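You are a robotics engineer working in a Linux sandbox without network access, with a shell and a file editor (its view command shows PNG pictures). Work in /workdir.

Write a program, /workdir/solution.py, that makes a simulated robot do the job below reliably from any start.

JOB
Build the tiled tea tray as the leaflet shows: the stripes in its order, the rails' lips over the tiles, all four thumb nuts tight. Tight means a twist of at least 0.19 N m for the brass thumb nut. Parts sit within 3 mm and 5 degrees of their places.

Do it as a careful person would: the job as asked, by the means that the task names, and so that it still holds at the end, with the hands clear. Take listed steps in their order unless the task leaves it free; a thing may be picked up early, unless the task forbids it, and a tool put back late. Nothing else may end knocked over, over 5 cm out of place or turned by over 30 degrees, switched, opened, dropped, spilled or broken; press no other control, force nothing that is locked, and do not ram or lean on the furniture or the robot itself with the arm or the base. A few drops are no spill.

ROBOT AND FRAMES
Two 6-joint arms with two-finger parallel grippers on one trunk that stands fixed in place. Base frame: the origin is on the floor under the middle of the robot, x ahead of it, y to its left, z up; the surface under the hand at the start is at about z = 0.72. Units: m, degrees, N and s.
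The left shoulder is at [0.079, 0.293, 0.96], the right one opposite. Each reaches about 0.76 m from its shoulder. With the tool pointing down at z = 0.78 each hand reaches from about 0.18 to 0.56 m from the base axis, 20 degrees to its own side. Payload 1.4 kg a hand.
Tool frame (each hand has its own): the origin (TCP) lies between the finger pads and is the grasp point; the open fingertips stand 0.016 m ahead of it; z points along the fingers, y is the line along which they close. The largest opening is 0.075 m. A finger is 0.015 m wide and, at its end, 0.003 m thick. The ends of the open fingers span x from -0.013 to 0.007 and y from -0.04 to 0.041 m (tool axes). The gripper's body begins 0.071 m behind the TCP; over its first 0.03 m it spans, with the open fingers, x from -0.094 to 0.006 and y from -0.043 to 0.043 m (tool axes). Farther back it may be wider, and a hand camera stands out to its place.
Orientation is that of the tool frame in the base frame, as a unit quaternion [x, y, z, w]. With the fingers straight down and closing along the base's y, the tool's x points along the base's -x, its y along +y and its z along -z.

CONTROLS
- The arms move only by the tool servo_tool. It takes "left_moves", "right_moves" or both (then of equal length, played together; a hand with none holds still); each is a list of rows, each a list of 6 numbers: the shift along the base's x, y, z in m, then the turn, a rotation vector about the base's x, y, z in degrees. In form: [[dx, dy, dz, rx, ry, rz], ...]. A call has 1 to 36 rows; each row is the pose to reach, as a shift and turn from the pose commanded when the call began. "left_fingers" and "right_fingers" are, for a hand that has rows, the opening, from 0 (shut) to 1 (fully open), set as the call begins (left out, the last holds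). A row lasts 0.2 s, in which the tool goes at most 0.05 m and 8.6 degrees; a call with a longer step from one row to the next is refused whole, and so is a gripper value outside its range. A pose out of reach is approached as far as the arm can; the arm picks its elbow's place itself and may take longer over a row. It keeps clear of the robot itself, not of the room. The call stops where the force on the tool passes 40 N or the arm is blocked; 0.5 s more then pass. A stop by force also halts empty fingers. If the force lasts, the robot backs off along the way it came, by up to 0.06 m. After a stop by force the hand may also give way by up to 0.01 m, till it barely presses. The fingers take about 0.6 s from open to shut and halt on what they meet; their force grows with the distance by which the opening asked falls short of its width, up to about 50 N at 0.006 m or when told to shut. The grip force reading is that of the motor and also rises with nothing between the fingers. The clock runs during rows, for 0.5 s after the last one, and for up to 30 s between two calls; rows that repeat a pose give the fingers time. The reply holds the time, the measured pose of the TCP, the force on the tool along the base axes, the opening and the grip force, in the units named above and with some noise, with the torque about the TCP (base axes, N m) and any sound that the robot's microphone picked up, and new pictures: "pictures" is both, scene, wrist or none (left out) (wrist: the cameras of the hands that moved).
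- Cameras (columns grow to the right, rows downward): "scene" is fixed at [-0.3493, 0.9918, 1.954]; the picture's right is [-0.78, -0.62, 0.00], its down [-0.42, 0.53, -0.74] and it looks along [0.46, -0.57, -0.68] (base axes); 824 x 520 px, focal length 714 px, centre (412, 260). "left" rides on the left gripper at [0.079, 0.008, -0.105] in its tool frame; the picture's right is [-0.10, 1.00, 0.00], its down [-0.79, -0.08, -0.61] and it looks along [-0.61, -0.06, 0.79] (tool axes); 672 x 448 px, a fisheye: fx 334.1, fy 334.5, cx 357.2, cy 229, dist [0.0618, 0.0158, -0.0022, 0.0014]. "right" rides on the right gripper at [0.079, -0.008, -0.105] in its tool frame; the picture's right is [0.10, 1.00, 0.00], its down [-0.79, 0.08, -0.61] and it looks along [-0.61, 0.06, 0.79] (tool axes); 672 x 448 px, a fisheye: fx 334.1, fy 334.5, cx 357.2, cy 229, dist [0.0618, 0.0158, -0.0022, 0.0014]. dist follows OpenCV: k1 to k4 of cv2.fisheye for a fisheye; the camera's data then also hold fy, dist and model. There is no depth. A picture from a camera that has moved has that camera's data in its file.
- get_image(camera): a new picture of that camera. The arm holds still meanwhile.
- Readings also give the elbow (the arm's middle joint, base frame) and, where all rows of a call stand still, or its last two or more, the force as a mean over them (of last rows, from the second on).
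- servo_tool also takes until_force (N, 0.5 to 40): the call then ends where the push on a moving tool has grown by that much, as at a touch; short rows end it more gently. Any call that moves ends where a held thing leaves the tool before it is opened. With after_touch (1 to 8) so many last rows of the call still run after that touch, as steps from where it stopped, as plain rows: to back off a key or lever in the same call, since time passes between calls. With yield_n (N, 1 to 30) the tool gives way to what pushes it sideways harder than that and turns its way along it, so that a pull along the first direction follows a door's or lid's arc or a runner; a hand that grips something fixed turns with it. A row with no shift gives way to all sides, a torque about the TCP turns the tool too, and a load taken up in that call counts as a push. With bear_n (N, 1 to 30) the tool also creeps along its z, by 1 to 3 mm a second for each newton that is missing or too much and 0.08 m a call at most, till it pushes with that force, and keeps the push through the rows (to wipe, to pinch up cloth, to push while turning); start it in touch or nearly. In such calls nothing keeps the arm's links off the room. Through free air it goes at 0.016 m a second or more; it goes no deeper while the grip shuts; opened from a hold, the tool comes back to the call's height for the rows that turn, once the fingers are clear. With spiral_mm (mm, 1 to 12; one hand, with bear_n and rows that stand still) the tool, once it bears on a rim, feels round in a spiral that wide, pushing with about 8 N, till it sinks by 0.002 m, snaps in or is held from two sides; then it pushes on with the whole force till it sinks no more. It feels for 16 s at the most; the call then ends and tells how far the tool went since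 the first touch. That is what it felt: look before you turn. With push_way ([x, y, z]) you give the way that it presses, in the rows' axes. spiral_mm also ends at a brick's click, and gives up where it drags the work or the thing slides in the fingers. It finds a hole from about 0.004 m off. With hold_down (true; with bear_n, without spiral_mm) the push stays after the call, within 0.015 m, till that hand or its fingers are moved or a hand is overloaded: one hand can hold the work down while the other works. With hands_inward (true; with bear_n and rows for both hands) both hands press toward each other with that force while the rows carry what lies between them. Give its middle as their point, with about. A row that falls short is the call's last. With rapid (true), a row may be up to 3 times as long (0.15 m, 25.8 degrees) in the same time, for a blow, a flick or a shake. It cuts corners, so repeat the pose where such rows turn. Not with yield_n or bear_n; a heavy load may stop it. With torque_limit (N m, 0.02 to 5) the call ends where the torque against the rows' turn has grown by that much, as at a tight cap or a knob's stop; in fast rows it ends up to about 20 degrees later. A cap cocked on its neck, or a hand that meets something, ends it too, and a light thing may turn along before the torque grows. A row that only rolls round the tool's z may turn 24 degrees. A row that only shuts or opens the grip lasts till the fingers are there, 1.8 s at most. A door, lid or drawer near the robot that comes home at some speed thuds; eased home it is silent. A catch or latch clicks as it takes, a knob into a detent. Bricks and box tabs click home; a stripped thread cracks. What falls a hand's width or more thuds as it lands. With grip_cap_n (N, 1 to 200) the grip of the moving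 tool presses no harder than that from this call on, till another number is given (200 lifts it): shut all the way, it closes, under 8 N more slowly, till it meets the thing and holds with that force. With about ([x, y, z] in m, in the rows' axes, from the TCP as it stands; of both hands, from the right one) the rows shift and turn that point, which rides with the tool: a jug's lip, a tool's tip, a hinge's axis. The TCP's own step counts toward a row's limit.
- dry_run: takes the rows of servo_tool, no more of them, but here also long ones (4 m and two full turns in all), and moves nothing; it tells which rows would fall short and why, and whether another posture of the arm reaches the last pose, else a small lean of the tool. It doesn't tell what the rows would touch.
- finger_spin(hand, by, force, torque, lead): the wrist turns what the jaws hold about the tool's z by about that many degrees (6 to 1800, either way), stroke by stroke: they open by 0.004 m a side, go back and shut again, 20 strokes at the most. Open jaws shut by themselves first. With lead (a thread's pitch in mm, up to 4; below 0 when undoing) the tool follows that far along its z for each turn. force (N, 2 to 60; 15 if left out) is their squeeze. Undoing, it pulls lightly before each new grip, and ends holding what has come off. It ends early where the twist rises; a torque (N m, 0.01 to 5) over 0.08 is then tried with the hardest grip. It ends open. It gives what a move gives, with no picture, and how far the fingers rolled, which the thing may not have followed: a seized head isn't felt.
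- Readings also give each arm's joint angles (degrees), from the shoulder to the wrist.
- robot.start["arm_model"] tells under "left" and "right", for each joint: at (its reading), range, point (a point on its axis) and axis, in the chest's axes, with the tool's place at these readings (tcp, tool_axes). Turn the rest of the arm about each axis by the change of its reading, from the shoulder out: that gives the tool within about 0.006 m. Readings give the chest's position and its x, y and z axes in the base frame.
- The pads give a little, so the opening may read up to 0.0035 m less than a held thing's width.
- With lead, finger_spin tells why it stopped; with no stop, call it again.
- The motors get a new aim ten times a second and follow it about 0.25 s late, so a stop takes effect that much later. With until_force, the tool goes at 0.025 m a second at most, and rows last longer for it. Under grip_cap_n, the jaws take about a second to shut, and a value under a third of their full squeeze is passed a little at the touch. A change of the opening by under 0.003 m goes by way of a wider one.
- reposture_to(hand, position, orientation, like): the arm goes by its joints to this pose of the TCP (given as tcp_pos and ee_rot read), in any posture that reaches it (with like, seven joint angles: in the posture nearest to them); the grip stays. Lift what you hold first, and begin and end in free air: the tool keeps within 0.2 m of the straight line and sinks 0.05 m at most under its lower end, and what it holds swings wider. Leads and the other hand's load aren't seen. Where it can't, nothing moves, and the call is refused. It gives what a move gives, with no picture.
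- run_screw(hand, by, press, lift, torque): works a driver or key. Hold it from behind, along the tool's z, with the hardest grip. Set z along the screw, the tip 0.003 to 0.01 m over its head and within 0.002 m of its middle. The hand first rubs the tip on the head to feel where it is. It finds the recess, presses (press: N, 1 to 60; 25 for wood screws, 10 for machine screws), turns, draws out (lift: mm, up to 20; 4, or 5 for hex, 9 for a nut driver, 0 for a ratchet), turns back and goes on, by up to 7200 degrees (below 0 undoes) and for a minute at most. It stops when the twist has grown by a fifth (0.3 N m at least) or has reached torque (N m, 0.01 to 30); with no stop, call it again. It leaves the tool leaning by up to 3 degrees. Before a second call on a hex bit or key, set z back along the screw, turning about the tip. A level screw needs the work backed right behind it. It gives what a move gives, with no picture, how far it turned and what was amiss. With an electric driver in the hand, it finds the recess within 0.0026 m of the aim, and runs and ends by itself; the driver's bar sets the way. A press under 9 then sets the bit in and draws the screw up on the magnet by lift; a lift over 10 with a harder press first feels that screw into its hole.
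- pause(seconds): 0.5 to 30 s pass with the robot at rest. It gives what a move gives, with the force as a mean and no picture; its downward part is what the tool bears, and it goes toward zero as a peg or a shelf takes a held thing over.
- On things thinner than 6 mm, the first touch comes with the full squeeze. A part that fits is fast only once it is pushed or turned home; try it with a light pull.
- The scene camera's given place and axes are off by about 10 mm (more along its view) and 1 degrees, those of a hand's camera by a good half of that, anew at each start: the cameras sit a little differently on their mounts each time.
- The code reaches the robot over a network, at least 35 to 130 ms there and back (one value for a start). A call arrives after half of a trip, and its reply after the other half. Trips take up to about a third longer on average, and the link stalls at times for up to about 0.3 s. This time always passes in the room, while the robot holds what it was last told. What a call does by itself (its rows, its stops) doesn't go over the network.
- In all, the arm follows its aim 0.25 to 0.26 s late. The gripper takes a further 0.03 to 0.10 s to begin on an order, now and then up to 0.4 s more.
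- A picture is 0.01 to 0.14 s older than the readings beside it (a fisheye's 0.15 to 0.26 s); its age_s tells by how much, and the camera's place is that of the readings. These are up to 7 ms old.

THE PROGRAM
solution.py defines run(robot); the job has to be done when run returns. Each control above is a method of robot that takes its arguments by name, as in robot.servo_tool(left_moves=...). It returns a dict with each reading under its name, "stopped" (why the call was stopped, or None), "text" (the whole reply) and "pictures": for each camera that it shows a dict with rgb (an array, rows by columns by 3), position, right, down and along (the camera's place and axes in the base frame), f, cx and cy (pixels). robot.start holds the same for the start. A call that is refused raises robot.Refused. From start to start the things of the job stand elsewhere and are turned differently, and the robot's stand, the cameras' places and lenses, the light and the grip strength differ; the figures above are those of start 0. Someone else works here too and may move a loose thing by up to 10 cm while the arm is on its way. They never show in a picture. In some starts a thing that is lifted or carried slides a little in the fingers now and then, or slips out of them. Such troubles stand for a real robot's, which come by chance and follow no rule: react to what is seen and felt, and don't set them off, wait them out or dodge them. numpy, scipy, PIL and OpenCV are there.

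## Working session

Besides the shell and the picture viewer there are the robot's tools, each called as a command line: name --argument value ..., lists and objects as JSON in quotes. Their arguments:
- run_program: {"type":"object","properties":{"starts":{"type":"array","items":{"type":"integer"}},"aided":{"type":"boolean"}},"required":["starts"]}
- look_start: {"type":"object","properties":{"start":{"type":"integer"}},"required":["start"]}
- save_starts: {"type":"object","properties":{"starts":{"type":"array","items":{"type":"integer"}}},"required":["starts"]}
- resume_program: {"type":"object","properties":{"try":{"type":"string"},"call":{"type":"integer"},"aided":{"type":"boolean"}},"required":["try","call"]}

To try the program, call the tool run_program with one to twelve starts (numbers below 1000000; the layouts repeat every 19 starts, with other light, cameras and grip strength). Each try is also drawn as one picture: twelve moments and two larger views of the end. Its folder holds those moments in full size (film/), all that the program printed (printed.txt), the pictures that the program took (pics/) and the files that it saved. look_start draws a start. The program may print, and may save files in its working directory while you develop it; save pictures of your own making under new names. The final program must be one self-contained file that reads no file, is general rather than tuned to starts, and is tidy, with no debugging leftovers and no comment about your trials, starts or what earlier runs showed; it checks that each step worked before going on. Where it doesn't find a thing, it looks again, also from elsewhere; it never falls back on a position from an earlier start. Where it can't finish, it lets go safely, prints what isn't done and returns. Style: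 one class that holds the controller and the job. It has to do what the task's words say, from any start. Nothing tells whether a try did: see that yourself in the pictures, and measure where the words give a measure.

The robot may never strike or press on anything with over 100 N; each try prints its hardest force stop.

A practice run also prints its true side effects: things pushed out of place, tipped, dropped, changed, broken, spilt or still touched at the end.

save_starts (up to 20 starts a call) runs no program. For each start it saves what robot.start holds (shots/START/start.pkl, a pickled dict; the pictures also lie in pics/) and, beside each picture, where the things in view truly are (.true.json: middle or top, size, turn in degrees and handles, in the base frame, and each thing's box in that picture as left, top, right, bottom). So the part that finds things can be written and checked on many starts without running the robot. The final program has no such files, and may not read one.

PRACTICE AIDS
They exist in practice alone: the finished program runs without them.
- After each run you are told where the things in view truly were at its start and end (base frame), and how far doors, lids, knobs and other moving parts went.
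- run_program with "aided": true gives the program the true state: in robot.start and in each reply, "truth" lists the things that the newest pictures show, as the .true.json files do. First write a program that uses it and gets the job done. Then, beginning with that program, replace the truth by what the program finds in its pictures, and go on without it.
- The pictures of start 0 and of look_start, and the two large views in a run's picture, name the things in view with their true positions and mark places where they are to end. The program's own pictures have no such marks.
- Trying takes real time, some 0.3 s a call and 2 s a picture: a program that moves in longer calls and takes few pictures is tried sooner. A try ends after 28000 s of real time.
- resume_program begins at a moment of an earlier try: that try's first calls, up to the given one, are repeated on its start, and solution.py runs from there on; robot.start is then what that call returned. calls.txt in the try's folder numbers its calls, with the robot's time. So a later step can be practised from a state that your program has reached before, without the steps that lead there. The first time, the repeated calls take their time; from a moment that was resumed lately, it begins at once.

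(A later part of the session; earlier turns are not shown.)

```bash
cd /workdir; cat src/e_search.py src/e_touch.py
```

```text
# ---------------------------------------------------------------- finding things on the table

PLAN_STEP, CLUTTER_HEIGHT = 0.002, 0.085


def plan_view(views, origin, half, z=TABLE + 0.014, step=PLAN_STEP):
    """The log colours of a level square round the origin's pose, blended from the views."""
    grid = apply(flat_pose(*origin[:2, 3], z, yaw_of(origin)), ground_grid(-np.array(half), half, 0.0, step))
    total, weights = np.zeros(grid.shape, np.float32), np.zeros(grid.shape[:2], np.float32)
    for view in views:
        pixels, sight = project(view, grid), view.pose[:3, 3] - grid
        weight = sample(view.clear, pixels, True) * (sight[..., 2] / (sight * sight).sum(-1)) ** 4
        total += weight[..., None] * log_colour(balanced(view, sample(view.image, pixels)))
        weights += weight
    return Record(colour=total / np.maximum(weights, 1e-9)[..., None], seen=weights > 0, grid=grid)


def turned(plan, image, angle):
    """The image turned so that the direction at that angle runs along its rows; also a function
    from a place in it to the point on the table."""
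    rows, columns = image.shape[:2]
    c, s = np.cos(angle), np.sin(angle)
    size = np.array([abs(c) * rows + abs(s) * columns, abs(s) * rows + abs(c) * columns]).astype(int)
    matrix = np.array([[s, c], [c, -s]])
    matrix = np.c_[matrix, np.array([columns, rows]) / 2 - matrix @ size / 2]
    image = cv2.warpAffine(image, matrix, tuple(size.tolist()), flags=cv2.INTER_LINEAR | cv2.WARP_INVERSE_MAP)
    corner = plan.grid[0, 0]
    axes = np.array([plan.grid[0, 1] - corner, plan.grid[1, 0] - corner])
    return image, lambda row, column: corner + np.stack([column, row, np.ones_like(row)], -1) @ matrix.T @ axes


def peaks_of(score, floor, count):
    rows, columns = np.nonzero((score > floor) & (score >= cv2.dilate(score, np.ones((7, 7)))))
    order = np.argsort(-score[rows, columns])[:count]
    return rows[order], columns[order]


def find_board(views, origin, half):
    """The board's rough pose, its front toward the robot, or None."""
    step = 0.006
    plan = plan_view(views, origin, half, TABLE + FRAME_TOP, step)
    walnut = np.minimum(1.5 * walnut_in(plan.colour), 1) * plan.seen
    wood = likeness(plan.colour, (0, 0, 0), (0.6, 0.06, 0.12)) * plan.seen
    best, pose = 0.4, None
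    for angle in np.arange(0, np.pi, 4 * DEG):
        image, place = turned(plan, np.dstack([walnut, 0.3 * wood - walnut]).astype(np.float32), angle)
        inner, outer = cv2.blur(image, (55, 31)), cv2.blur(image[..., 1], (63, 39))
        score = inner[..., 0] + (outer * 63 * 39 - inner[..., 1] * 55 * 31) / (63 * 39 - 55 * 31)
        if score.max() > best:
            best, middle = score.max(), place(*np.unravel_index(score.argmax(), score.shape))
            pose = flat_pose(*middle[:2], TABLE, angle + yaw_of(origin))
    if pose is not None and pose[:2, 1] @ pose[:2, 3] < 0:
        pose = pose @ about(2, np.pi)
    return pose


def block(kind, pose, boxes):
    return Record(kind=kind, pose=pose, boxes=np.array(boxes))


def find_mats(plan):
    """The green mats, as things with a pose and a box."""
    green = (likeness(plan.colour, COLOURS['mat'], (0.6, 0.07, 0.12)) > 0.3).astype(np.uint8) * plan.seen
    green = cv2.morphologyEx(green, cv2.MORPH_OPEN, np.ones((2, 2)))
    count, labels = cv2.connectedComponents(cv2.dilate(green, np.ones((19, 19))))
    mats = []
    for label in range(1, count):
        points = plan.grid[(labels == label) & (green > 0)][:, :2]
        if len(points) * PLAN_STEP ** 2 > 0.01:
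            middle, size, angle = cv2.minAreaRect(points.astype(np.float32))
            mats.append(block('mat', flat_pose(*middle, TABLE, angle * DEG),
                              [box(size[0] / 2 - MM, size[1] / 2 - MM, 0, MAT_HEIGHT)]))
    return mats


def find_clutter(plan, board, things):
    """Whatever else stands beside or behind the kit, as rows of boxes."""
    bare = likeness(cv2.blur(plan.colour, (3, 3)), (-0.1, 0, -0.03), (0.9, 0.05, 0.055)) > 0.25
    local = apply(inverse(board.pose), plan.grid)
    other = ~bare & plan.seen & (local[..., 1] > -0.07)
    other &= (ground_height(plan.grid.reshape(-1, 3), things, 0.006) == TABLE).reshape(other.shape)
    other = (cv2.blur(other.astype(np.float32), (7, 7)) > 0.5).astype(np.uint8)
    other = cv2.morphologyEx(other, cv2.MORPH_OPEN, np.ones((19, 19)), borderValue=0)
    count, labels = cv2.connectedComponents(other)
    clutter = []
    for label in range(1, count):
        u, v = local[labels == label][:, :2].T
        bands = np.floor((v - v.min()) / 0.01)
        if len(u) * PLAN_STEP ** 2 > 0.004:
            clutter.append(block('clutter', board.pose, [
                [(u[bands == k].min(), v[bands == k].min(), 0), (u[bands == k].max(), v[bands == k].max(), CLUTTER_HEIGHT)]
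                for k in np.unique(bands)]))
    return clutter


def find_strips(plan, shapes):
    """Guesses at where strips of each (length, width) lie, as rows of score, x, y, yaw and colour.
    A strip needs a step of colour along both sides and at both ends."""
    scale = np.float32([1, 4, 2.5])
    image = plan.colour * scale
    heading = np.arctan2(*(plan.grid[1, 0] - plan.grid[0, 0])[1::-1])
    guesses = {shape: [np.zeros((0, 7))] for shape in shapes}
    for angle in np.arange(0, np.pi, 3 * DEG) if shapes else ():
        colour, place = turned(plan, image, angle)
        streaks, bands = cv2.blur(colour, (31, 1))[:, ::2], cv2.blur(colour, (2, 5))[:, ::2]
        sides = ((np.roll(streaks, 1, 0) - np.roll(streaks, -1, 0)) ** 2) @ np.ones(3, np.float32)
        ends = ((np.roll(bands, 1, 1) - np.roll(bands, -1, 1)) ** 2) @ np.ones(3, np.float32)
        sides, ends = (np.log(0.05 + g / (g + 0.008)) for g in (sides, cv2.dilate(ends, np.ones((1, 2)))))
        for length, width in shapes:
            end, piece = round(length / 4 / PLAN_STEP), round((length / 2 - 0.035) / 2 / PLAN_STEP)
            low, high = int(width / 2 / PLAN_STEP), round(width / PLAN_STEP) - int(width / 2 / PLAN_STEP)
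            loose = (sides + cv2.dilate(sides, np.ones((3, 1)))) / 2
            pair = np.roll(loose, low, 0) + np.roll(loose, -high, 0)
            score = pair + sum(np.roll(term, way * shift, 1)
                               for term, shift in ((pair, piece), (ends, end)) for way in (-1, 1))
            rows, columns = peaks_of(score, -6.5, 60)
            spots = np.clip(columns[:, None] + np.linspace(-piece, piece, 5).astype(int), 0, score.shape[1] - 1)
            inside = np.median(streaks[rows[:, None], spots], 1) / scale
            guesses[length, width].append(np.c_[score[rows, columns], place(rows, 2 * columns)[:, :2],
                                                np.full(len(rows), heading + angle), inside])
    return {shape: np.vstack(rows) for shape, rows in guesses.items()}


def find_discs(plan):
    """Places, best first, where a brass patch of a nut's size lies."""
    brass = likeness(plan.colour, COLOURS['brass'], (0.9, 0.3, 0.45)) * np.clip(-plan.colour[..., 2] / 0.4, 0, 1)
    brass = (brass * plan.seen).astype(np.float32)
    score = cv2.GaussianBlur(brass, (0, 0), 3) - cv2.GaussianBlur(brass, (0, 0), 9)
    return plan.grid[peaks_of(score, 0.12, 30)][:, :2]


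def ground_height(points, things, margin=0.0):
    """The height of what lies under each point; the things count as wider by the margin."""
    heights = np.full(len(points), TABLE)
    if not len(points):
        return heights
    middle = points[:, :2].mean(0)
    radius = norm(points[:, :2] - middle).max() + 2 * margin
    for thing in things:
        if norm(thing.pose[:2, 3] - middle) > radius + norm(np.abs(thing.boxes).max((0, 1))):
            continue
        local = apply(inverse(thing.pose), points)
        for low, high in thing.boxes:
            over = ((local[:, :2] > low[:2] - margin) & (local[:, :2] < high[:2] + margin)).all(1)
            if over.any():
                local[:, 2] = high[2]
                heights = np.where(over, np.maximum(heights, apply(thing.pose, local)[:, 2]), heights)
    return heights


def resting_pose(part, x, y, yaw, things, margin=0.0):
    """How the part lies there: on the two places that carry it, on both sides of its middle."""
    pose = flat_pose(x, y, TABLE, yaw)
    if part.kind == 'nut':
        return flat_pose(x, y, ground_height(pose[None, :3, 3], things, margin)[0], yaw)
    along = np.linspace(-0.49, 0.49, 40) * part.size[0]
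    spots = np.vstack([np.c_[along, np.full(40, side * part.size[1]), 0 * along] for side in (-0.3, 0.3)])
    heights = ground_height(apply(pose, spots), things, margin).reshape(2, 40).max(0)
    slopes = (heights[20:] - heights[:20, None]) / (along[20:] - along[:20, None])
    middles = heights[20:] - slopes * along[20:]
    pair = np.unravel_index(middles.argmax(), middles.shape)
    return flat_pose(x, y, middles[pair], yaw) @ about(1, -np.arctan(slopes[pair]))


def settle_part(part, things):
    """Takes the scatter out of a part's height and tilt, if it lies level on the things."""
    rest = resting_pose(part, *part.pose[:2, 3], yaw_of(part.pose), things, -0.002)
    step = difference(rest, part.pose)
    if rest[2, 2] > 0.9999 and abs(step[2]) < 0.003 and norm(step[3:]) < max(3 * DEG, 0.003 / part.size[0]):
        part.pose = rest


def part_freedom(part):
    """How a part may differ from its pose; one that lies level stays so."""
    play, tilted = part.play, part.pose[2, 2] < 1 - 1e-9
    turn = 0 if part.kind == 'nut' else 0.06 * play / part.size[0]
    return freedom_of(play, play, 0.5 * tilted, 0.6 * tilted, 0.3 * tilted, turn, axes=part.pose)


def top_colours(views, part, others):
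    """Log colours of the part's top, one row for each spot and view."""
    spots = ground_grid(-0.4 * part.size, 0.41 * part.size, part.size[2], 0.006)[:, :3].reshape(-1, 3)
    spots, rows = apply(part.pose, spots), [np.zeros((0, 3))]
    for view in views:
        pixels = project(view, spots)
        shown = (sample(view.clear, pixels, True) > 0) & ~hidden(spots, view.pose[:3, 3], [part, *others])
        rows.append(log_colour(balanced(view, sample(view.image, pixels)))[shown])
    return np.vstack(rows)


def colour_name(colours, names):
    """The name that fits the colours best.  Glare only adds blue, so the yellower spots count."""
    typical = np.r_[np.median(colours[:, :2], 0), np.percentile(colours[:, 2], 25)]
    return max(names, key=lambda name: likeness(typical, COLOURS[name], (0.6, 0.09, 0.14)))


def clearness(views, part, others):
    """From 0 to 1: how clearly the part shows in the views where it is thought to lie."""
    groups = support(views, part, others)
    if 0 not in groups or groups[0][1] < 8:
        return 0.0
    if part.kind == 'nut':
        return groups[0][0]
    ends = [share for group, (share, count) in groups.items() if group > 0 and count >= 3]
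    return float(np.sqrt(groups[0][0] * np.mean(ends))) if ends else 0.0


def shift_to_edges(views, part, others, freedom, reach, pivot=None):
    edges = [edge for edge in (measure(view, part, others, reach) for view in views) if edge]
    if edges:
        pivot = part.pose[:3, 3] if pivot is None else pivot
        part.pose = nudged(part.pose, search_step(edges, pivot, freedom, reach), pivot)


def fit_loose(views, part, under, others, spread=4.0, reach=9):
    """Fits a part that lies about where its pose says, on those things.  Returns how clearly it shows."""
    def rest(margin):
        return resting_pose(part, *part.pose[:2, 3], yaw_of(part.pose), under, margin)

    def fit(pose, spread, tilt=0.0):
        part.pose, turn = pose, 0 if part.kind == 'nut' else 0.07 * spread / part.size[0]
        for share in (1.0, 0.3)[:1 + (tilt > 0)]:
            shift_to_edges(views, part, others, share * freedom_of(
                spread, spread * 0.7, 0.4 + tilt / 3, tilt, tilt, turn, axes=pose), reach)
        freedom = freedom_of(2, 2, 0.5 + tilt / 4, 1.5 + tilt / 3, 0.4 + tilt / 3, turn > 0, axes=part.pose)
        polish(views, [part], [(part, freedom, part.pose[:3, 3].copy())], others, (1.5, 1.1))
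        return clearness(views, part, others) - 0.06 * (tilt > 0), part.pose

    tries = [fit(part.pose, spread)]
    rests = [rest(margin) for margin in (0.005, -0.005)]
    if not np.allclose(*rests, atol=0.003) or abs(rests[0][2, 3] - part.pose[2, 3]) > 0.001:
        tries += [fit(pose, spread / 2) for pose in rests]
    if part.kind == 'nut' and np.ptp([rest(margin)[2, 3] for margin in (-0.012, 0.014)]) > 0.002:
        tries += [fit(pose, spread / 2, 12.0) for pose in rests]
    merit, part.pose = max(tries, key=lambda attempt: attempt[0])
    return merit


def best_views(views, point, count=4):
    """The views that show the point best."""
    def merit(view):
        around = point + np.array([(0.04, 0, 0), (-0.04, 0, 0), (0, 0.04, 0), (0, -0.04, 0), (0, 0, 0)])
        sight = view.pose[:3, 3] - point
        return sample(view.clear, project(view, around), True).mean() ** 2 * sight[2] / (sight @ sight)

    return [view for view in sorted(views, key=merit, reverse=True)[:count] if merit(view) > 0]


def overlap(part, other):
    """The share of the part's middle line that lies within the other part."""
    line = np.linspace(-0.45, 0.45, 15)[:, None] * (part.size[0], 0, 0) + (0, 0, part.size[2] / 2)
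    local = apply(inverse(other.pose) @ part.pose, line) - (0, 0, other.size[2] / 2)
    return (np.abs(local) < other.size / 2 + (0, 0.002, 0.001)).all(1).mean()


def guess_places(plan, wanted, known):
    """For each wanted (kind, colour), the likeliest places apart from the known parts: (name, x, y, yaw)."""
    sizes = {name: tuple(make_part(*name).size[:2]) for name in sorted(set(wanted), key=KIT.index)}
    strips = find_strips(plan, {size for name, size in sizes.items() if name[0] != 'nut'})
    guesses = []
    for name, size in sizes.items():
        if name[0] == 'nut':
            places = np.array([(x, y, 0) for x, y in find_discs(plan)]).reshape(-1, 3)
        else:
            spread = (0.6, 0.25, 0.5) if name[0] == 'bar' else (0.6, 0.08, 0.17)
            like = likeness(strips[size][:, 4:], COLOURS[name[1] or 'walnut'], spread)
            order = np.argsort(-strips[size][:, 0] - np.log(like + 1e-9))
            places = strips[size][order[like[order] > 0.1], 1:4]
        loose = [part for part in known if part.kind != 'board' and not part.fitted]
        places = places[ground_height(places * (1, 1, 0), loose) == TABLE]
        for rank in range(5 + 2 * wanted.count(name)):
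            if len(places):
                guesses.append((rank, name, *places[0]))
                step = places - places[0]
                places = places[(norm(step[:, :2]) > 0.015) | (np.abs(wrap(step[:, 2], np.pi)) > 12 * DEG)]
    return [guess[1:] for guess in sorted(guesses, key=lambda guess: guess[0])]


def fit_guess(views, name, x, y, yaw, known, mats):
    """The part of that shape that lies about there, with the colour that it shows, or None."""
    part, tries = make_part(*name), []
    views = best_views(views, np.array([x, y, TABLE + 0.01]))
    for half_turn in (0, np.pi) if part.kind == 'rail' else (0,):
        part.pose = resting_pose(part, x, y, yaw + half_turn, mats + known)
        part.pose = part.pose @ rigid((0, -0.0025 * (part.kind == 'rail'), 0))
        tries.append((fit_loose(views, part, mats + known, known), part.pose))
    merit, part.pose = max(tries, key=lambda attempt: attempt[0])
    if merit < 0.4:
        return None
    own = {'tile': [colour for colour in WIDTHS if WIDTHS[colour] == part.size[1]], 'nut': ['brass']}
    own = own.get(part.kind, ['walnut'])
    colour = colour_name(top_colours(views, part, known), own + ['mat', 'walnut', 'beige'])
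    if colour not in own:
        return None
    part = make_part(part.kind, colour if part.kind == 'tile' else None, part.pose)
    part.merit = merit
    return part


def find_parts(views, plan, wanted, known, mats):
    """Finds as many as it can of the wanted (kind, colour) pairs, apart from the known parts."""
    found = []
    for name, x, y, yaw in guess_places(plan, wanted, known):
        sure = [part for part in found if part.merit > 0.6]
        guess = make_part(*name)
        guess.pose = resting_pose(guess, x, y, yaw, mats + known)
        if (sum((part.kind, part.colour) == name for part in sure) < wanted.count(name) + (name[0] == 'bar')
                and all(overlap(guess, part) < 0.3 or part.size[0] < guess.size[0] for part in sure)):
            found += filter(None, [fit_guess(views, name, x, y, yaw, known, mats)])
    chosen, wanted = [], list(wanted)
    for part in sorted(found, key=lambda part: -part.merit - 0.5 * (part.kind == 'rail')):
        if (part.kind, part.colour) in wanted and all(overlap(part, other) < 0.3 for other in chosen + known):
            wanted.remove((part.kind, part.colour))
            chosen.append(part)
    return chosen


def align_views(views, board, parts):
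    """Fits the views and the parts to one another.  Returns each view's information matrix."""
    for view in views:
        edges = [edge for edge in (measure(view, part, [], 7) for part in (board, *parts)) if edge]
        if edges:
            pivot = np.vstack([edge.points for edge in edges]).mean(0)
            view.pose = nudged(view.pose, -search_step(edges, pivot, freedom_of(2, 2, 2, 0.3, 0.3, 0.3), 7), pivot)
    freedom = freedom_of(3, 3, 3, 0.6, 0.6, 0.6)
    free = [(view, freedom, view.pose[:3, 3].copy()) for view in views]
    free += [(part, freedom_of(4, 4, 0.4, 0.5, 0.3, 1.5, axes=part.pose), part.pose[:3, 3].copy()) for part in parts]
    information, scale = polish(views, [board, *parts], free, widths=(3, 2, 1.3)), np.linalg.inv(freedom)
    return [scale.T @ information[k:k + 6, k:k + 6] @ scale for k in range(0, 6 * len(views), 6)]


# ---------------------------------------------------------------- grips
# A grip is the tool's pose in the part's frame.

GRIP_DEPTH = {'tile': 0.0045, 'rail': 0.0055, 'bar': 0.006, 'nut': 0.008}
HOVER, PLAY = 0.026, 0.0055


def grip_width(part):
    return part.size[1] + 0.005 * (part.kind == 'rail')


def symmetries(part):
    """The turns after which the part looks the same."""
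    return about(2, np.linspace(0, 2 * np.pi, {'rail': 1, 'nut': 24}.get(part.kind, 2), endpoint=False))


def grips_on(part):
    """Ways to hold a part: their poses and costs, and whether they are square enough to fit it with."""
    reach, best = {'tile': (0.06, -0.02), 'rail': (0.1, -0.085), 'bar': (0.06, -0.025), 'nut': (0, 0)}[part.kind]
    skews = {'tile': (0, -14, 14, -28, 28), 'rail': (0, 180)}.get(part.kind, (0,))
    width, poses, costs, square = grip_width(part), [], [], []
    for tilt, lean, skew in itertools.product((0, 8, 16, 24, 32), (0, -7, 7, -14, 14), skews):
        slope = width * abs(np.sin(lean * DEG))
        if slope < 0.0045:
            pose = tool_pose((0, 0, 0), skew * DEG, tilt * DEG, lean * DEG)
            straight = lean == 0 and skew % 180 == 0
            depth = GRIP_DEPTH[part.kind] if straight else min(part.size[2] - 0.002, 0.008)
            height = part.size[2] - depth + 0.003 * np.sin(tilt * DEG) + slope / 2 + PLAY * abs(np.sin(lean * DEG))
            for offset in np.arange(-reach, reach + MM, 0.01):
                tip = (offset * np.sign(np.cos(skew * DEG)), (width - part.size[1]) / 2, height)
                pose[:3, 3] = tip - TIP * pose[:3, 2]
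                poses.append(pose.copy())
                costs.append(((offset - best) / 0.04) ** 2 + (tilt / 20) ** 2
                             + abs(lean) / 6 + abs(wrap(skew, 180)) / 7)
                square.append(straight and tilt <= {'tile': 24, 'nut': 0}.get(part.kind, 16))
    return Record(poses=np.array(poses), costs=np.array(costs), square=np.array(square))


def hand_points(gap):
    """Points on the hand's lower faces, in the tool's frame: of the fingertips, and of the rest."""
    z = np.r_[TIP:0.003:-0.003, 0.0:-0.066:-0.005]
    thickness, back = np.interp(z, FINGER_Z, FINGER_THICKNESS), np.interp(z, FINGER_Z, FINGER_BACK)
    front = np.full_like(z, FINGER_FRONT)
    fingers = np.vstack([np.c_[x, side * (gap / 2 + y), z] for side in (-1, 1) for x, y in (
        (front, thickness), (back, 0 * z + MM), ((front + back) / 2, thickness * 0.6))])
    body = ground_grid((-0.094, -0.05), (0.01, 0.051), -0.068, 0.0125).reshape(-1, 3)
    camera = ground_grid((0.03, -0.02), (0.111, 0.021), -0.088, 0.02).reshape(-1, 3)
    return fingers[fingers[:, 2] > 0.002], np.vstack([fingers[fingers[:, 2] <= 0.002], body, camera])


def hand_clear(tools, gap, things):
    """For a stack of tool poses: whether the hand stays clear of the things and the table."""
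    clear = np.ones(len(tools), bool)
    for points, beside, above in zip(hand_points(gap), (0.0012, 0.004), (0.0004, 0.003)):
        if clear.any():
            world = (points @ tools[clear, :3, :3].transpose(0, 2, 1) + tools[clear, None, :3, 3]).reshape(-1, 3)
            low = world[:, 2] < TABLE + CLUTTER_HEIGHT + above
            free = ~low
            free[low] = world[low, 2] > ground_height(world[low], things, beside) + above
            clear[clear] = free.reshape(-1, len(points)).all(1)
    return clear


def footprint(part, margin=0.0):
    """Points all over the underside of a part, in its frame."""
    half = np.array([part.size[0], grip_width(part)]) / 2 + margin
    xs, ys = (np.linspace(-h, h, int(h / 0.002) + 2) for h in half)
    return np.stack(np.broadcast_arrays(xs[:, None], ys + (grip_width(part) - part.size[1]) / 2, 0.0), -1).reshape(-1, 3)


def level_spot(part, x, y, yaw, things):
    """The pose in which the part would lie level there, with room round it, or None."""
    pose = flat_pose(x, y, 0, yaw)
    spots = footprint(part, 0.009)
    heights = ground_height(apply(pose, spots), things)
    pose[2, 3] = heights.max()
    carried = spots[heights > pose[2, 3] - 0.001, :2]
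    needed = np.minimum(part.size[:2] * (0.25, 0.4) + 0.004, 0.06) if part.kind != 'nut' else part.size[:2] / 2
    if (carried.max(0) > needed).all() and (carried.min(0) < -needed).all() and len(carried) > 0.4 * len(spots):
        return pose
    return None


def push_poses(part, point, way, tip_height):
    """Tool poses, with their costs, in which the shut fingers touch the part's side at that point,
    ready to push it that way."""
    options = list(itertools.product(np.arange(0, 360, 15), (0, 12, 24, 34), (0, -15, 15, -30, 30, -45, 45)))
    heading = np.arctan2(way[1], way[0])
    poses = np.array([tool_pose((0, 0, 0), heading + yaw * DEG, tilt * DEG, lean * DEG) for yaw, tilt, lean in options])
    fingers = np.vstack(hand_points(0.0))
    fingers = fingers[fingers[:, 2] > -0.03] @ poses[:, :3, :3].transpose(0, 2, 1)
    poses[:, 2, 3] = tip_height - fingers[..., 2].min(1)
    below = fingers[..., 2] + poses[:, None, 2, 3] < point[2] + 0.001
    foremost = fingers[np.arange(len(poses)), np.where(below, fingers @ way, -1).argmax(1)]
    middle = (fingers * below[..., None]).sum(1) / below.sum(1)[:, None]
    poses[:, :2, 3] = (point - middle - ((foremost - middle) @ way)[:, None] * way)[:, :2]
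    yaw, tilt, lean = np.array(options).T
    return poses, (tilt / 20) ** 2 + (lean / 20) ** 2 + np.abs(np.sin(2 * yaw * DEG)) + 2 * np.maximum(np.cos(yaw * DEG), 0)
```

```bash
cd /workdir; cat src/f_controller.py
```

```text
class TrayBuilder:
    """The controller of both arms, and the job.  A step that goes wrong raises RuntimeError."""

    def __init__(self, robot):
        self.robot, self.arms, self.workers = robot, {}, []
        self.board, self.parts, self.mats, self.clutter, self.lost = None, [], [], [], None
        for side, way in zip(SIDES, (1, -1)):
            picture = robot.start['pictures'][side]
            arm = Record(side=side, way=way, foot=rigid((0.06, 0.3 * way, robot.start['chest position'][2])),
                         errors=np.zeros(len(ARM_ERRORS)), fix=np.eye(4), wood=wood_colour(picture),
                         held=None, grip=None, parked=False)
            self.take_readings(arm, robot.start)
            arm.command, arm.mount = arm.read, inverse(arm.read) @ camera_pose(picture)
            self.arms[side] = arm

    # ------------------------------------------------------------ moving

    def take_readings(self, arm, reply):
        arm.read = quaternion_pose(reply[f'{arm.side}_tcp_pos'], reply[f'{arm.side}_ee_rot'])
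        arm.gap, arm.force = reply[f'{arm.side}_finger_gap'], np.array(reply[f'{arm.side}_force'])

    def tool(self, arm):
        """Where the tool truly is."""
        return arm.fix @ true_tool(arm.foot, arm.errors, arm.read)

    def reading_for(self, arm, tool):
        return arm.foot @ forward(joints_for(arm.foot, arm.errors, inverse(arm.fix) @ tool)[0])

    def room(self, arm, tools):
        """How far the joints stay from their limits at these tool poses."""
        return np.minimum(*map(joint_room, joints_for(arm.foot, arm.errors, tools)))

    def servo(self, arm, commands, gap=None, picture=False, may_stop=False, **options):
        """Plays commanded poses, in as many calls as they need."""
        if gap is not None:
            options[f'{arm.side}_fingers'] = float(np.clip(gap / 0.075, 0, 1))
        while commands:
            steps = [difference(pose, arm.command) for pose in commands[:36]]
            count = next((i for i, step in enumerate(steps) if norm(step[3:]) > 150 * DEG), len(steps))
            options[f'{arm.side}_moves'] = [(step / np.repeat([1, DEG], 3)).tolist() for step in steps[:count]]
            if picture and count == len(commands):
                options['pictures'] = 'wrist'
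            reply = self.robot.servo_tool(**options)
            self.take_readings(arm, reply)
            arm.command, commands = commands[count - 1], commands[count:]
            if reply['stopped'] or 'out of reach' in reply['text']:
                arm.command = arm.read
            dbg_servo(self, arm, reply)  #dbg
            if reply['stopped']:
                if may_stop:
                    break
                raise RuntimeError(f'the {arm.side} hand was stopped')
        return reply

    def move(self, arm, *goals, pace=1.0, rest=1, **options):
        """Takes the tool through true poses, resting so many rows at the last."""
        commands, to_foot = [arm.command], inverse(arm.foot)
        for goal in goals:
            if self.room(arm, inverse(arm.fix) @ goal) < -6 * DEG:
                raise RuntimeError(f'a place is out of the {arm.side} hand\'s reach')
            rows = path_between(to_foot @ commands[-1], to_foot @ self.reading_for(arm, goal), pace)
            commands += [arm.foot @ row for row in rows + rows[-1:]]
        arm.parked = arm.parked and not goals
        commands = commands[1:-1] + commands[-1:] * rest
        return self.servo(arm, commands, **options)

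    def correct(self, arm, goal, **options):
        """Adds to the command what the tool still lacks of the goal, against the joints' friction."""
        step = difference(goal, self.tool(arm))
        step /= max(1, norm(step[:3]) / 0.02, norm(step[3:]) / (4 * DEG))
        return self.servo(arm, [nudged(arm.command, step)] * 2, **options)

    def safe_height(self, arm):
        """The height of the TCP at which the hand and its load pass over everything."""
        tops = [apply(thing.pose, thing.boxes[:, 1])[:, 2].max() for thing in self.things() if thing is not arm.held]
        return max(tops, default=TABLE + 0.1) + TIP + (0.028 if arm.held else 0.02)

    def lifted(self, arm, pose, height):
        """The pose raised to that height, and drawn in as far as the arm needs for it."""
        pose = rigid(max(height - pose[2, 3], 0) * UP) @ pose
        inward = unit(np.r_[arm.foot[:2, 3] - pose[:2, 3], 0])
        options = np.array([rigid(inward * distance) @ pose for distance in np.arange(0, 0.15, 0.005)])
        return options[np.argmax(self.room(arm, options) > -2 * DEG)]

    def travel(self, arm, goal, **options):
        """Goes up, across and down to the goal, with the other arm out of the way."""
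        for other in self.arms.values():
            if other is not arm:
                self.park(other)
        here, height = self.tool(arm), self.safe_height(arm)
        if norm(difference(goal, here)[:2]) > 0.08:
            arm.fix = np.eye(4)
            here = self.tool(arm)
        return self.move(arm, self.lifted(arm, here, height), self.lifted(arm, goal, height), goal, **options)

    def park(self, arm):
        if not arm.parked:
            azimuth, height = arm.way * 42 * DEG, TABLE + 0.23
            place = arm.foot[:3, 3] + 0.27 * about(2, azimuth)[:3, 0]
            here = self.tool(arm)
            self.move(arm, self.lifted(arm, here, self.safe_height(arm)),
                      tool_pose((*(arm.foot[:2, 3] + (0.27, 0)), height), 0, 10 * DEG),
                      tool_pose((*place[:2], height), azimuth, 10 * DEG))
            arm.parked = True

    def distance(self, arm, pose):
        return norm(pose[:2, 3] - arm.foot[:2, 3])

    def things(self):
        return [self.board, *self.parts] if self.board else []

    # ------------------------------------------------------------ surveying

    def viewpoint(self, arm, target, yaw, tilt, distance):
        """A tool pose from which the camera sees the target, turned by yaw from the arm's heading."""
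        outward = unit(np.r_[target[:2] - arm.foot[:2, 3], 0])
        for back in np.r_[np.arange(0, 0.3, 0.01), -np.arange(0, 0.3, 0.01)]:
            pose = tool_pose((0, 0, 0), np.arctan2(outward[1], outward[0]) + yaw, tilt)
            sight = pose[:3, :3] @ (-np.sin(17 * DEG), 0, np.cos(17 * DEG))
            pose[:3, 3] = target - distance * sight - pose[:3, :3] @ arm.mount[:3, 3] - back * outward
            pose[2, 3] = max(pose[2, 3], self.safe_height(arm) + 0.02)
            if self.room(arm, pose) > (3 if arm.errors.any() else 9) * DEG and norm(pose[:2, 3] - arm.foot[:2, 3]) > 0.17:
                return pose
        return None

    def view_of(self, arm, reply):
        tool = self.tool(arm)
        view = make_view(reply['pictures'][arm.side], tool @ arm.mount, arm.wood)
        mask_hand(view, tool, arm.gap)
        return view

    def sight_board(self):
        """Finds the board roughly: in the first pictures, else in new ones from other places."""
        pictures = self.robot.start['pictures']
        views = [make_view(pictures['scene'], camera_pose(pictures['scene']), wood_colour(pictures['scene']))]
        views += [self.view_of(arm, self.robot.start) for arm in self.arms.values()]
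        for side, y in (('right', -0.1), ('left', 0.1), ('right', -0.4), ('left', 0.4), (None, None)):
            pose = find_board(views, flat_pose(0.42, 0, 0, 0), (0.33, 0.75))
            if pose is not None:
                self.board = make_part('board', pose=pose)
                return
            if side:
                arm = self.arms[side]
                goal = self.viewpoint(arm, np.array([0.42, y, TABLE]), 0, 10 * DEG, 0.34)
                views = [self.view_of(arm, self.travel(arm, goal, rest=3, picture=True))]
        raise RuntimeError('the board is not to be seen')

    def photograph(self, arm, targets, gap):
        """Pictures of (place on the board's plane, yaw, tilt, distance), each with its readings."""
        shots = []
        for place, yaw, tilt, distance in targets:
            goal = self.viewpoint(arm, apply(self.board.pose, (*place, 0)), yaw * DEG, tilt * DEG, distance)
            if goal is not None:
                reply = self.travel(arm, goal, rest=3, gap=gap, picture=True)
                shots.append(Record(arm=arm, read=arm.read, gap=arm.gap, picture=reply['pictures'][arm.side]))
        return shots

    def develop(self, shot):
        arm = shot.arm
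        tool = true_tool(arm.foot, arm.errors, shot.read)
        view = make_view(shot.picture, tool @ arm.mount, arm.wood)
        mask_hand(view, tool, shot.gap)
        return view

    def calibrate(self, arm, sightings):
        """Measures where the arm's camera sits and how its readings err, on pictures of the board."""
        shots = self.photograph(arm, [((0, 0), arm.way * yaw, tilt, distance) for yaw, tilt, distance in (
            (0, 10, 0.34), (50, 15, 0.31), (90, 8, 0.28), (20, 32, 0.31), (-10, 3, 0.25), (-45, 12, 0.29),
            (-85, 25, 0.29))], 0.075)
        arm.wood = np.median([wood_colour(shot.picture) for shot in shots], 0)
        mean = dict(shots[0].picture, rgb=np.mean([shot.picture['rgb'] for shot in shots], 0, np.float32))
        arm.mount, share = fit_mount(make_view(mean, arm.mount, arm.wood), np.mean([shot.gap for shot in shots]))
        dbg('mount', arm.side, share)  #dbg
        waiting = shots
        for spread in (1.0, 0.3, 1.5):
            for shot in waiting:
                view = self.develop(shot)
                shot.weight, clear = lock_on_board(view, self.board, spread * freedom_of(25, 25, 25, 4, 4, 4))
                dbg('lock', arm.side, clear)  #dbg
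                if clear > 0.6:
                    shot.on_board = inverse(self.board.pose) @ view.pose
                    sightings.append(shot)
                    self.fit_errors(sightings)
            waiting = [shot for shot in waiting if not hasattr(shot, 'on_board')]
        return len(shots) - len(waiting) >= 4 and share > 0.5

    def fit_errors(self, sightings):
        """Fits both arms' errors and the board's place to the cameras' poses as seen on the board."""
        size, origin = len(ARM_ERRORS), self.board.pose
        scatter = np.diag(np.repeat([0.6 * MM, 0.15 * DEG], 3) ** 2)
        whiten = [np.linalg.cholesky(np.linalg.inv(np.linalg.inv(shot.weight) + scatter)).T for shot in sightings]

        def misfit(x, shots):
            board = nudged(origin, np.r_[x[-3:-1], 0, 0, 0, x[-1]])
            errors = dict(zip(SIDES, (x[:size], x[size:-3])))
            return np.array([difference(board @ shot.on_board, true_tool(
                shot.arm.foot, errors[shot.arm.side], shot.read) @ shot.arm.mount) for shot in shots])

        x = np.r_[self.arms['left'].errors, self.arms['right'].errors, 0, 0, 0]
        spread = np.r_[ARM_ERRORS, ARM_ERRORS, 0.05, 0.05, 0.2]
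        for _ in range(2):
            misfits, information, pull = misfit(x, sightings), np.diag(spread ** -2), -x / spread ** 2
            for shot, matrix, base in zip(sightings, whiten, misfits):
                first = size * SIDES.index(shot.arm.side)
                rows = np.zeros((6, len(x)))
                for k in [*range(first, first + size), -3, -2, -1]:
                    rows[:, k] = matrix @ (base - misfit(x + 1e-5 * np.eye(len(x))[k], [shot])[0]) / 1e-5
                trust = 1 / np.sqrt(1 + (norm(matrix @ base) / 5) ** 2)
                information += trust * rows.T @ rows
                pull += trust * rows.T @ matrix @ base
            x = x + np.linalg.solve(information, pull)
        self.arms['left'].errors, self.arms['right'].errors = x[:size], x[size:-3]
        self.board.pose = nudged(origin, np.r_[x[-3:-1], 0, 0, 0, x[-1]])
        dbg_fit(misfit(x, sightings))  #dbg

    def survey(self):
        """Calibrates the arms on the board, then finds the mats and the kit's parts around it."""
        self.sight_board()
        self.workers = [arm for arm in self.arms.values() if self.distance(arm, self.board.pose) < 0.68]
        sightings, shots = [], []
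        for arm in reversed(self.workers):
            if not self.calibrate(arm, sightings) and not self.calibrate(arm, sightings):
                raise RuntimeError(f'the {arm.side} camera does not make out the board')
            for side in (-arm.way,) if len(self.workers) > 1 else (1, -1):
                shots += self.photograph(arm, [((side * u, v), side * yaw, 12, 0.29) for u, v, yaw in (
                    (0.10, 0.22, -25), (0.30, 0.20, 30), (0.40, 0.08, -30), (0.36, -0.06, 20), (0.27, -0.08, -20))], 0)
        dbg_save(self, 'shots', sightings, shots)  #dbg
        self.take_stock(sightings, shots)

    def take_stock(self, sightings, shots):
        """Finds the mats and the parts in the survey's pictures, and refines the calibration on them."""
        shots, board = sightings + shots, self.board
        views = [self.develop(shot) for shot in shots]
        for _ in range(2):
            plan = plan_view(views, board.pose @ rigid((0, 0.11, 0)), (0.64, 0.31))
            self.mats = find_mats(plan)
            self.parts += find_parts(views, plan, self.missing(), self.things(), self.mats)
            for part in self.parts:
                fit_loose(best_views(views, part.pose[:3, 3]), part, [board, *self.mats], [], 1.5, 5)
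            weights = align_views(views, board, self.parts)
        self.clutter = find_clutter(plan, board, self.things() + self.mats)
        for shot, view, weight in zip(shots, views, weights):
            shot.on_board, shot.weight = inverse(board.pose) @ view.pose, weight
        to_board = inverse(board.pose)
        self.fit_errors(shots)
        for thing in self.parts + self.mats + self.clutter:
            thing.pose = board.pose @ to_board @ thing.pose
        for part in self.parts:
            settle_part(part, self.others(part))
        dbg('stock', len(self.parts), 'missing', self.missing())  #dbg
        return views, plan  #dbg

    def missing(self):
        names = list(KIT)
        for part in self.parts:
            names.remove((part.kind, part.colour))
        return names
```

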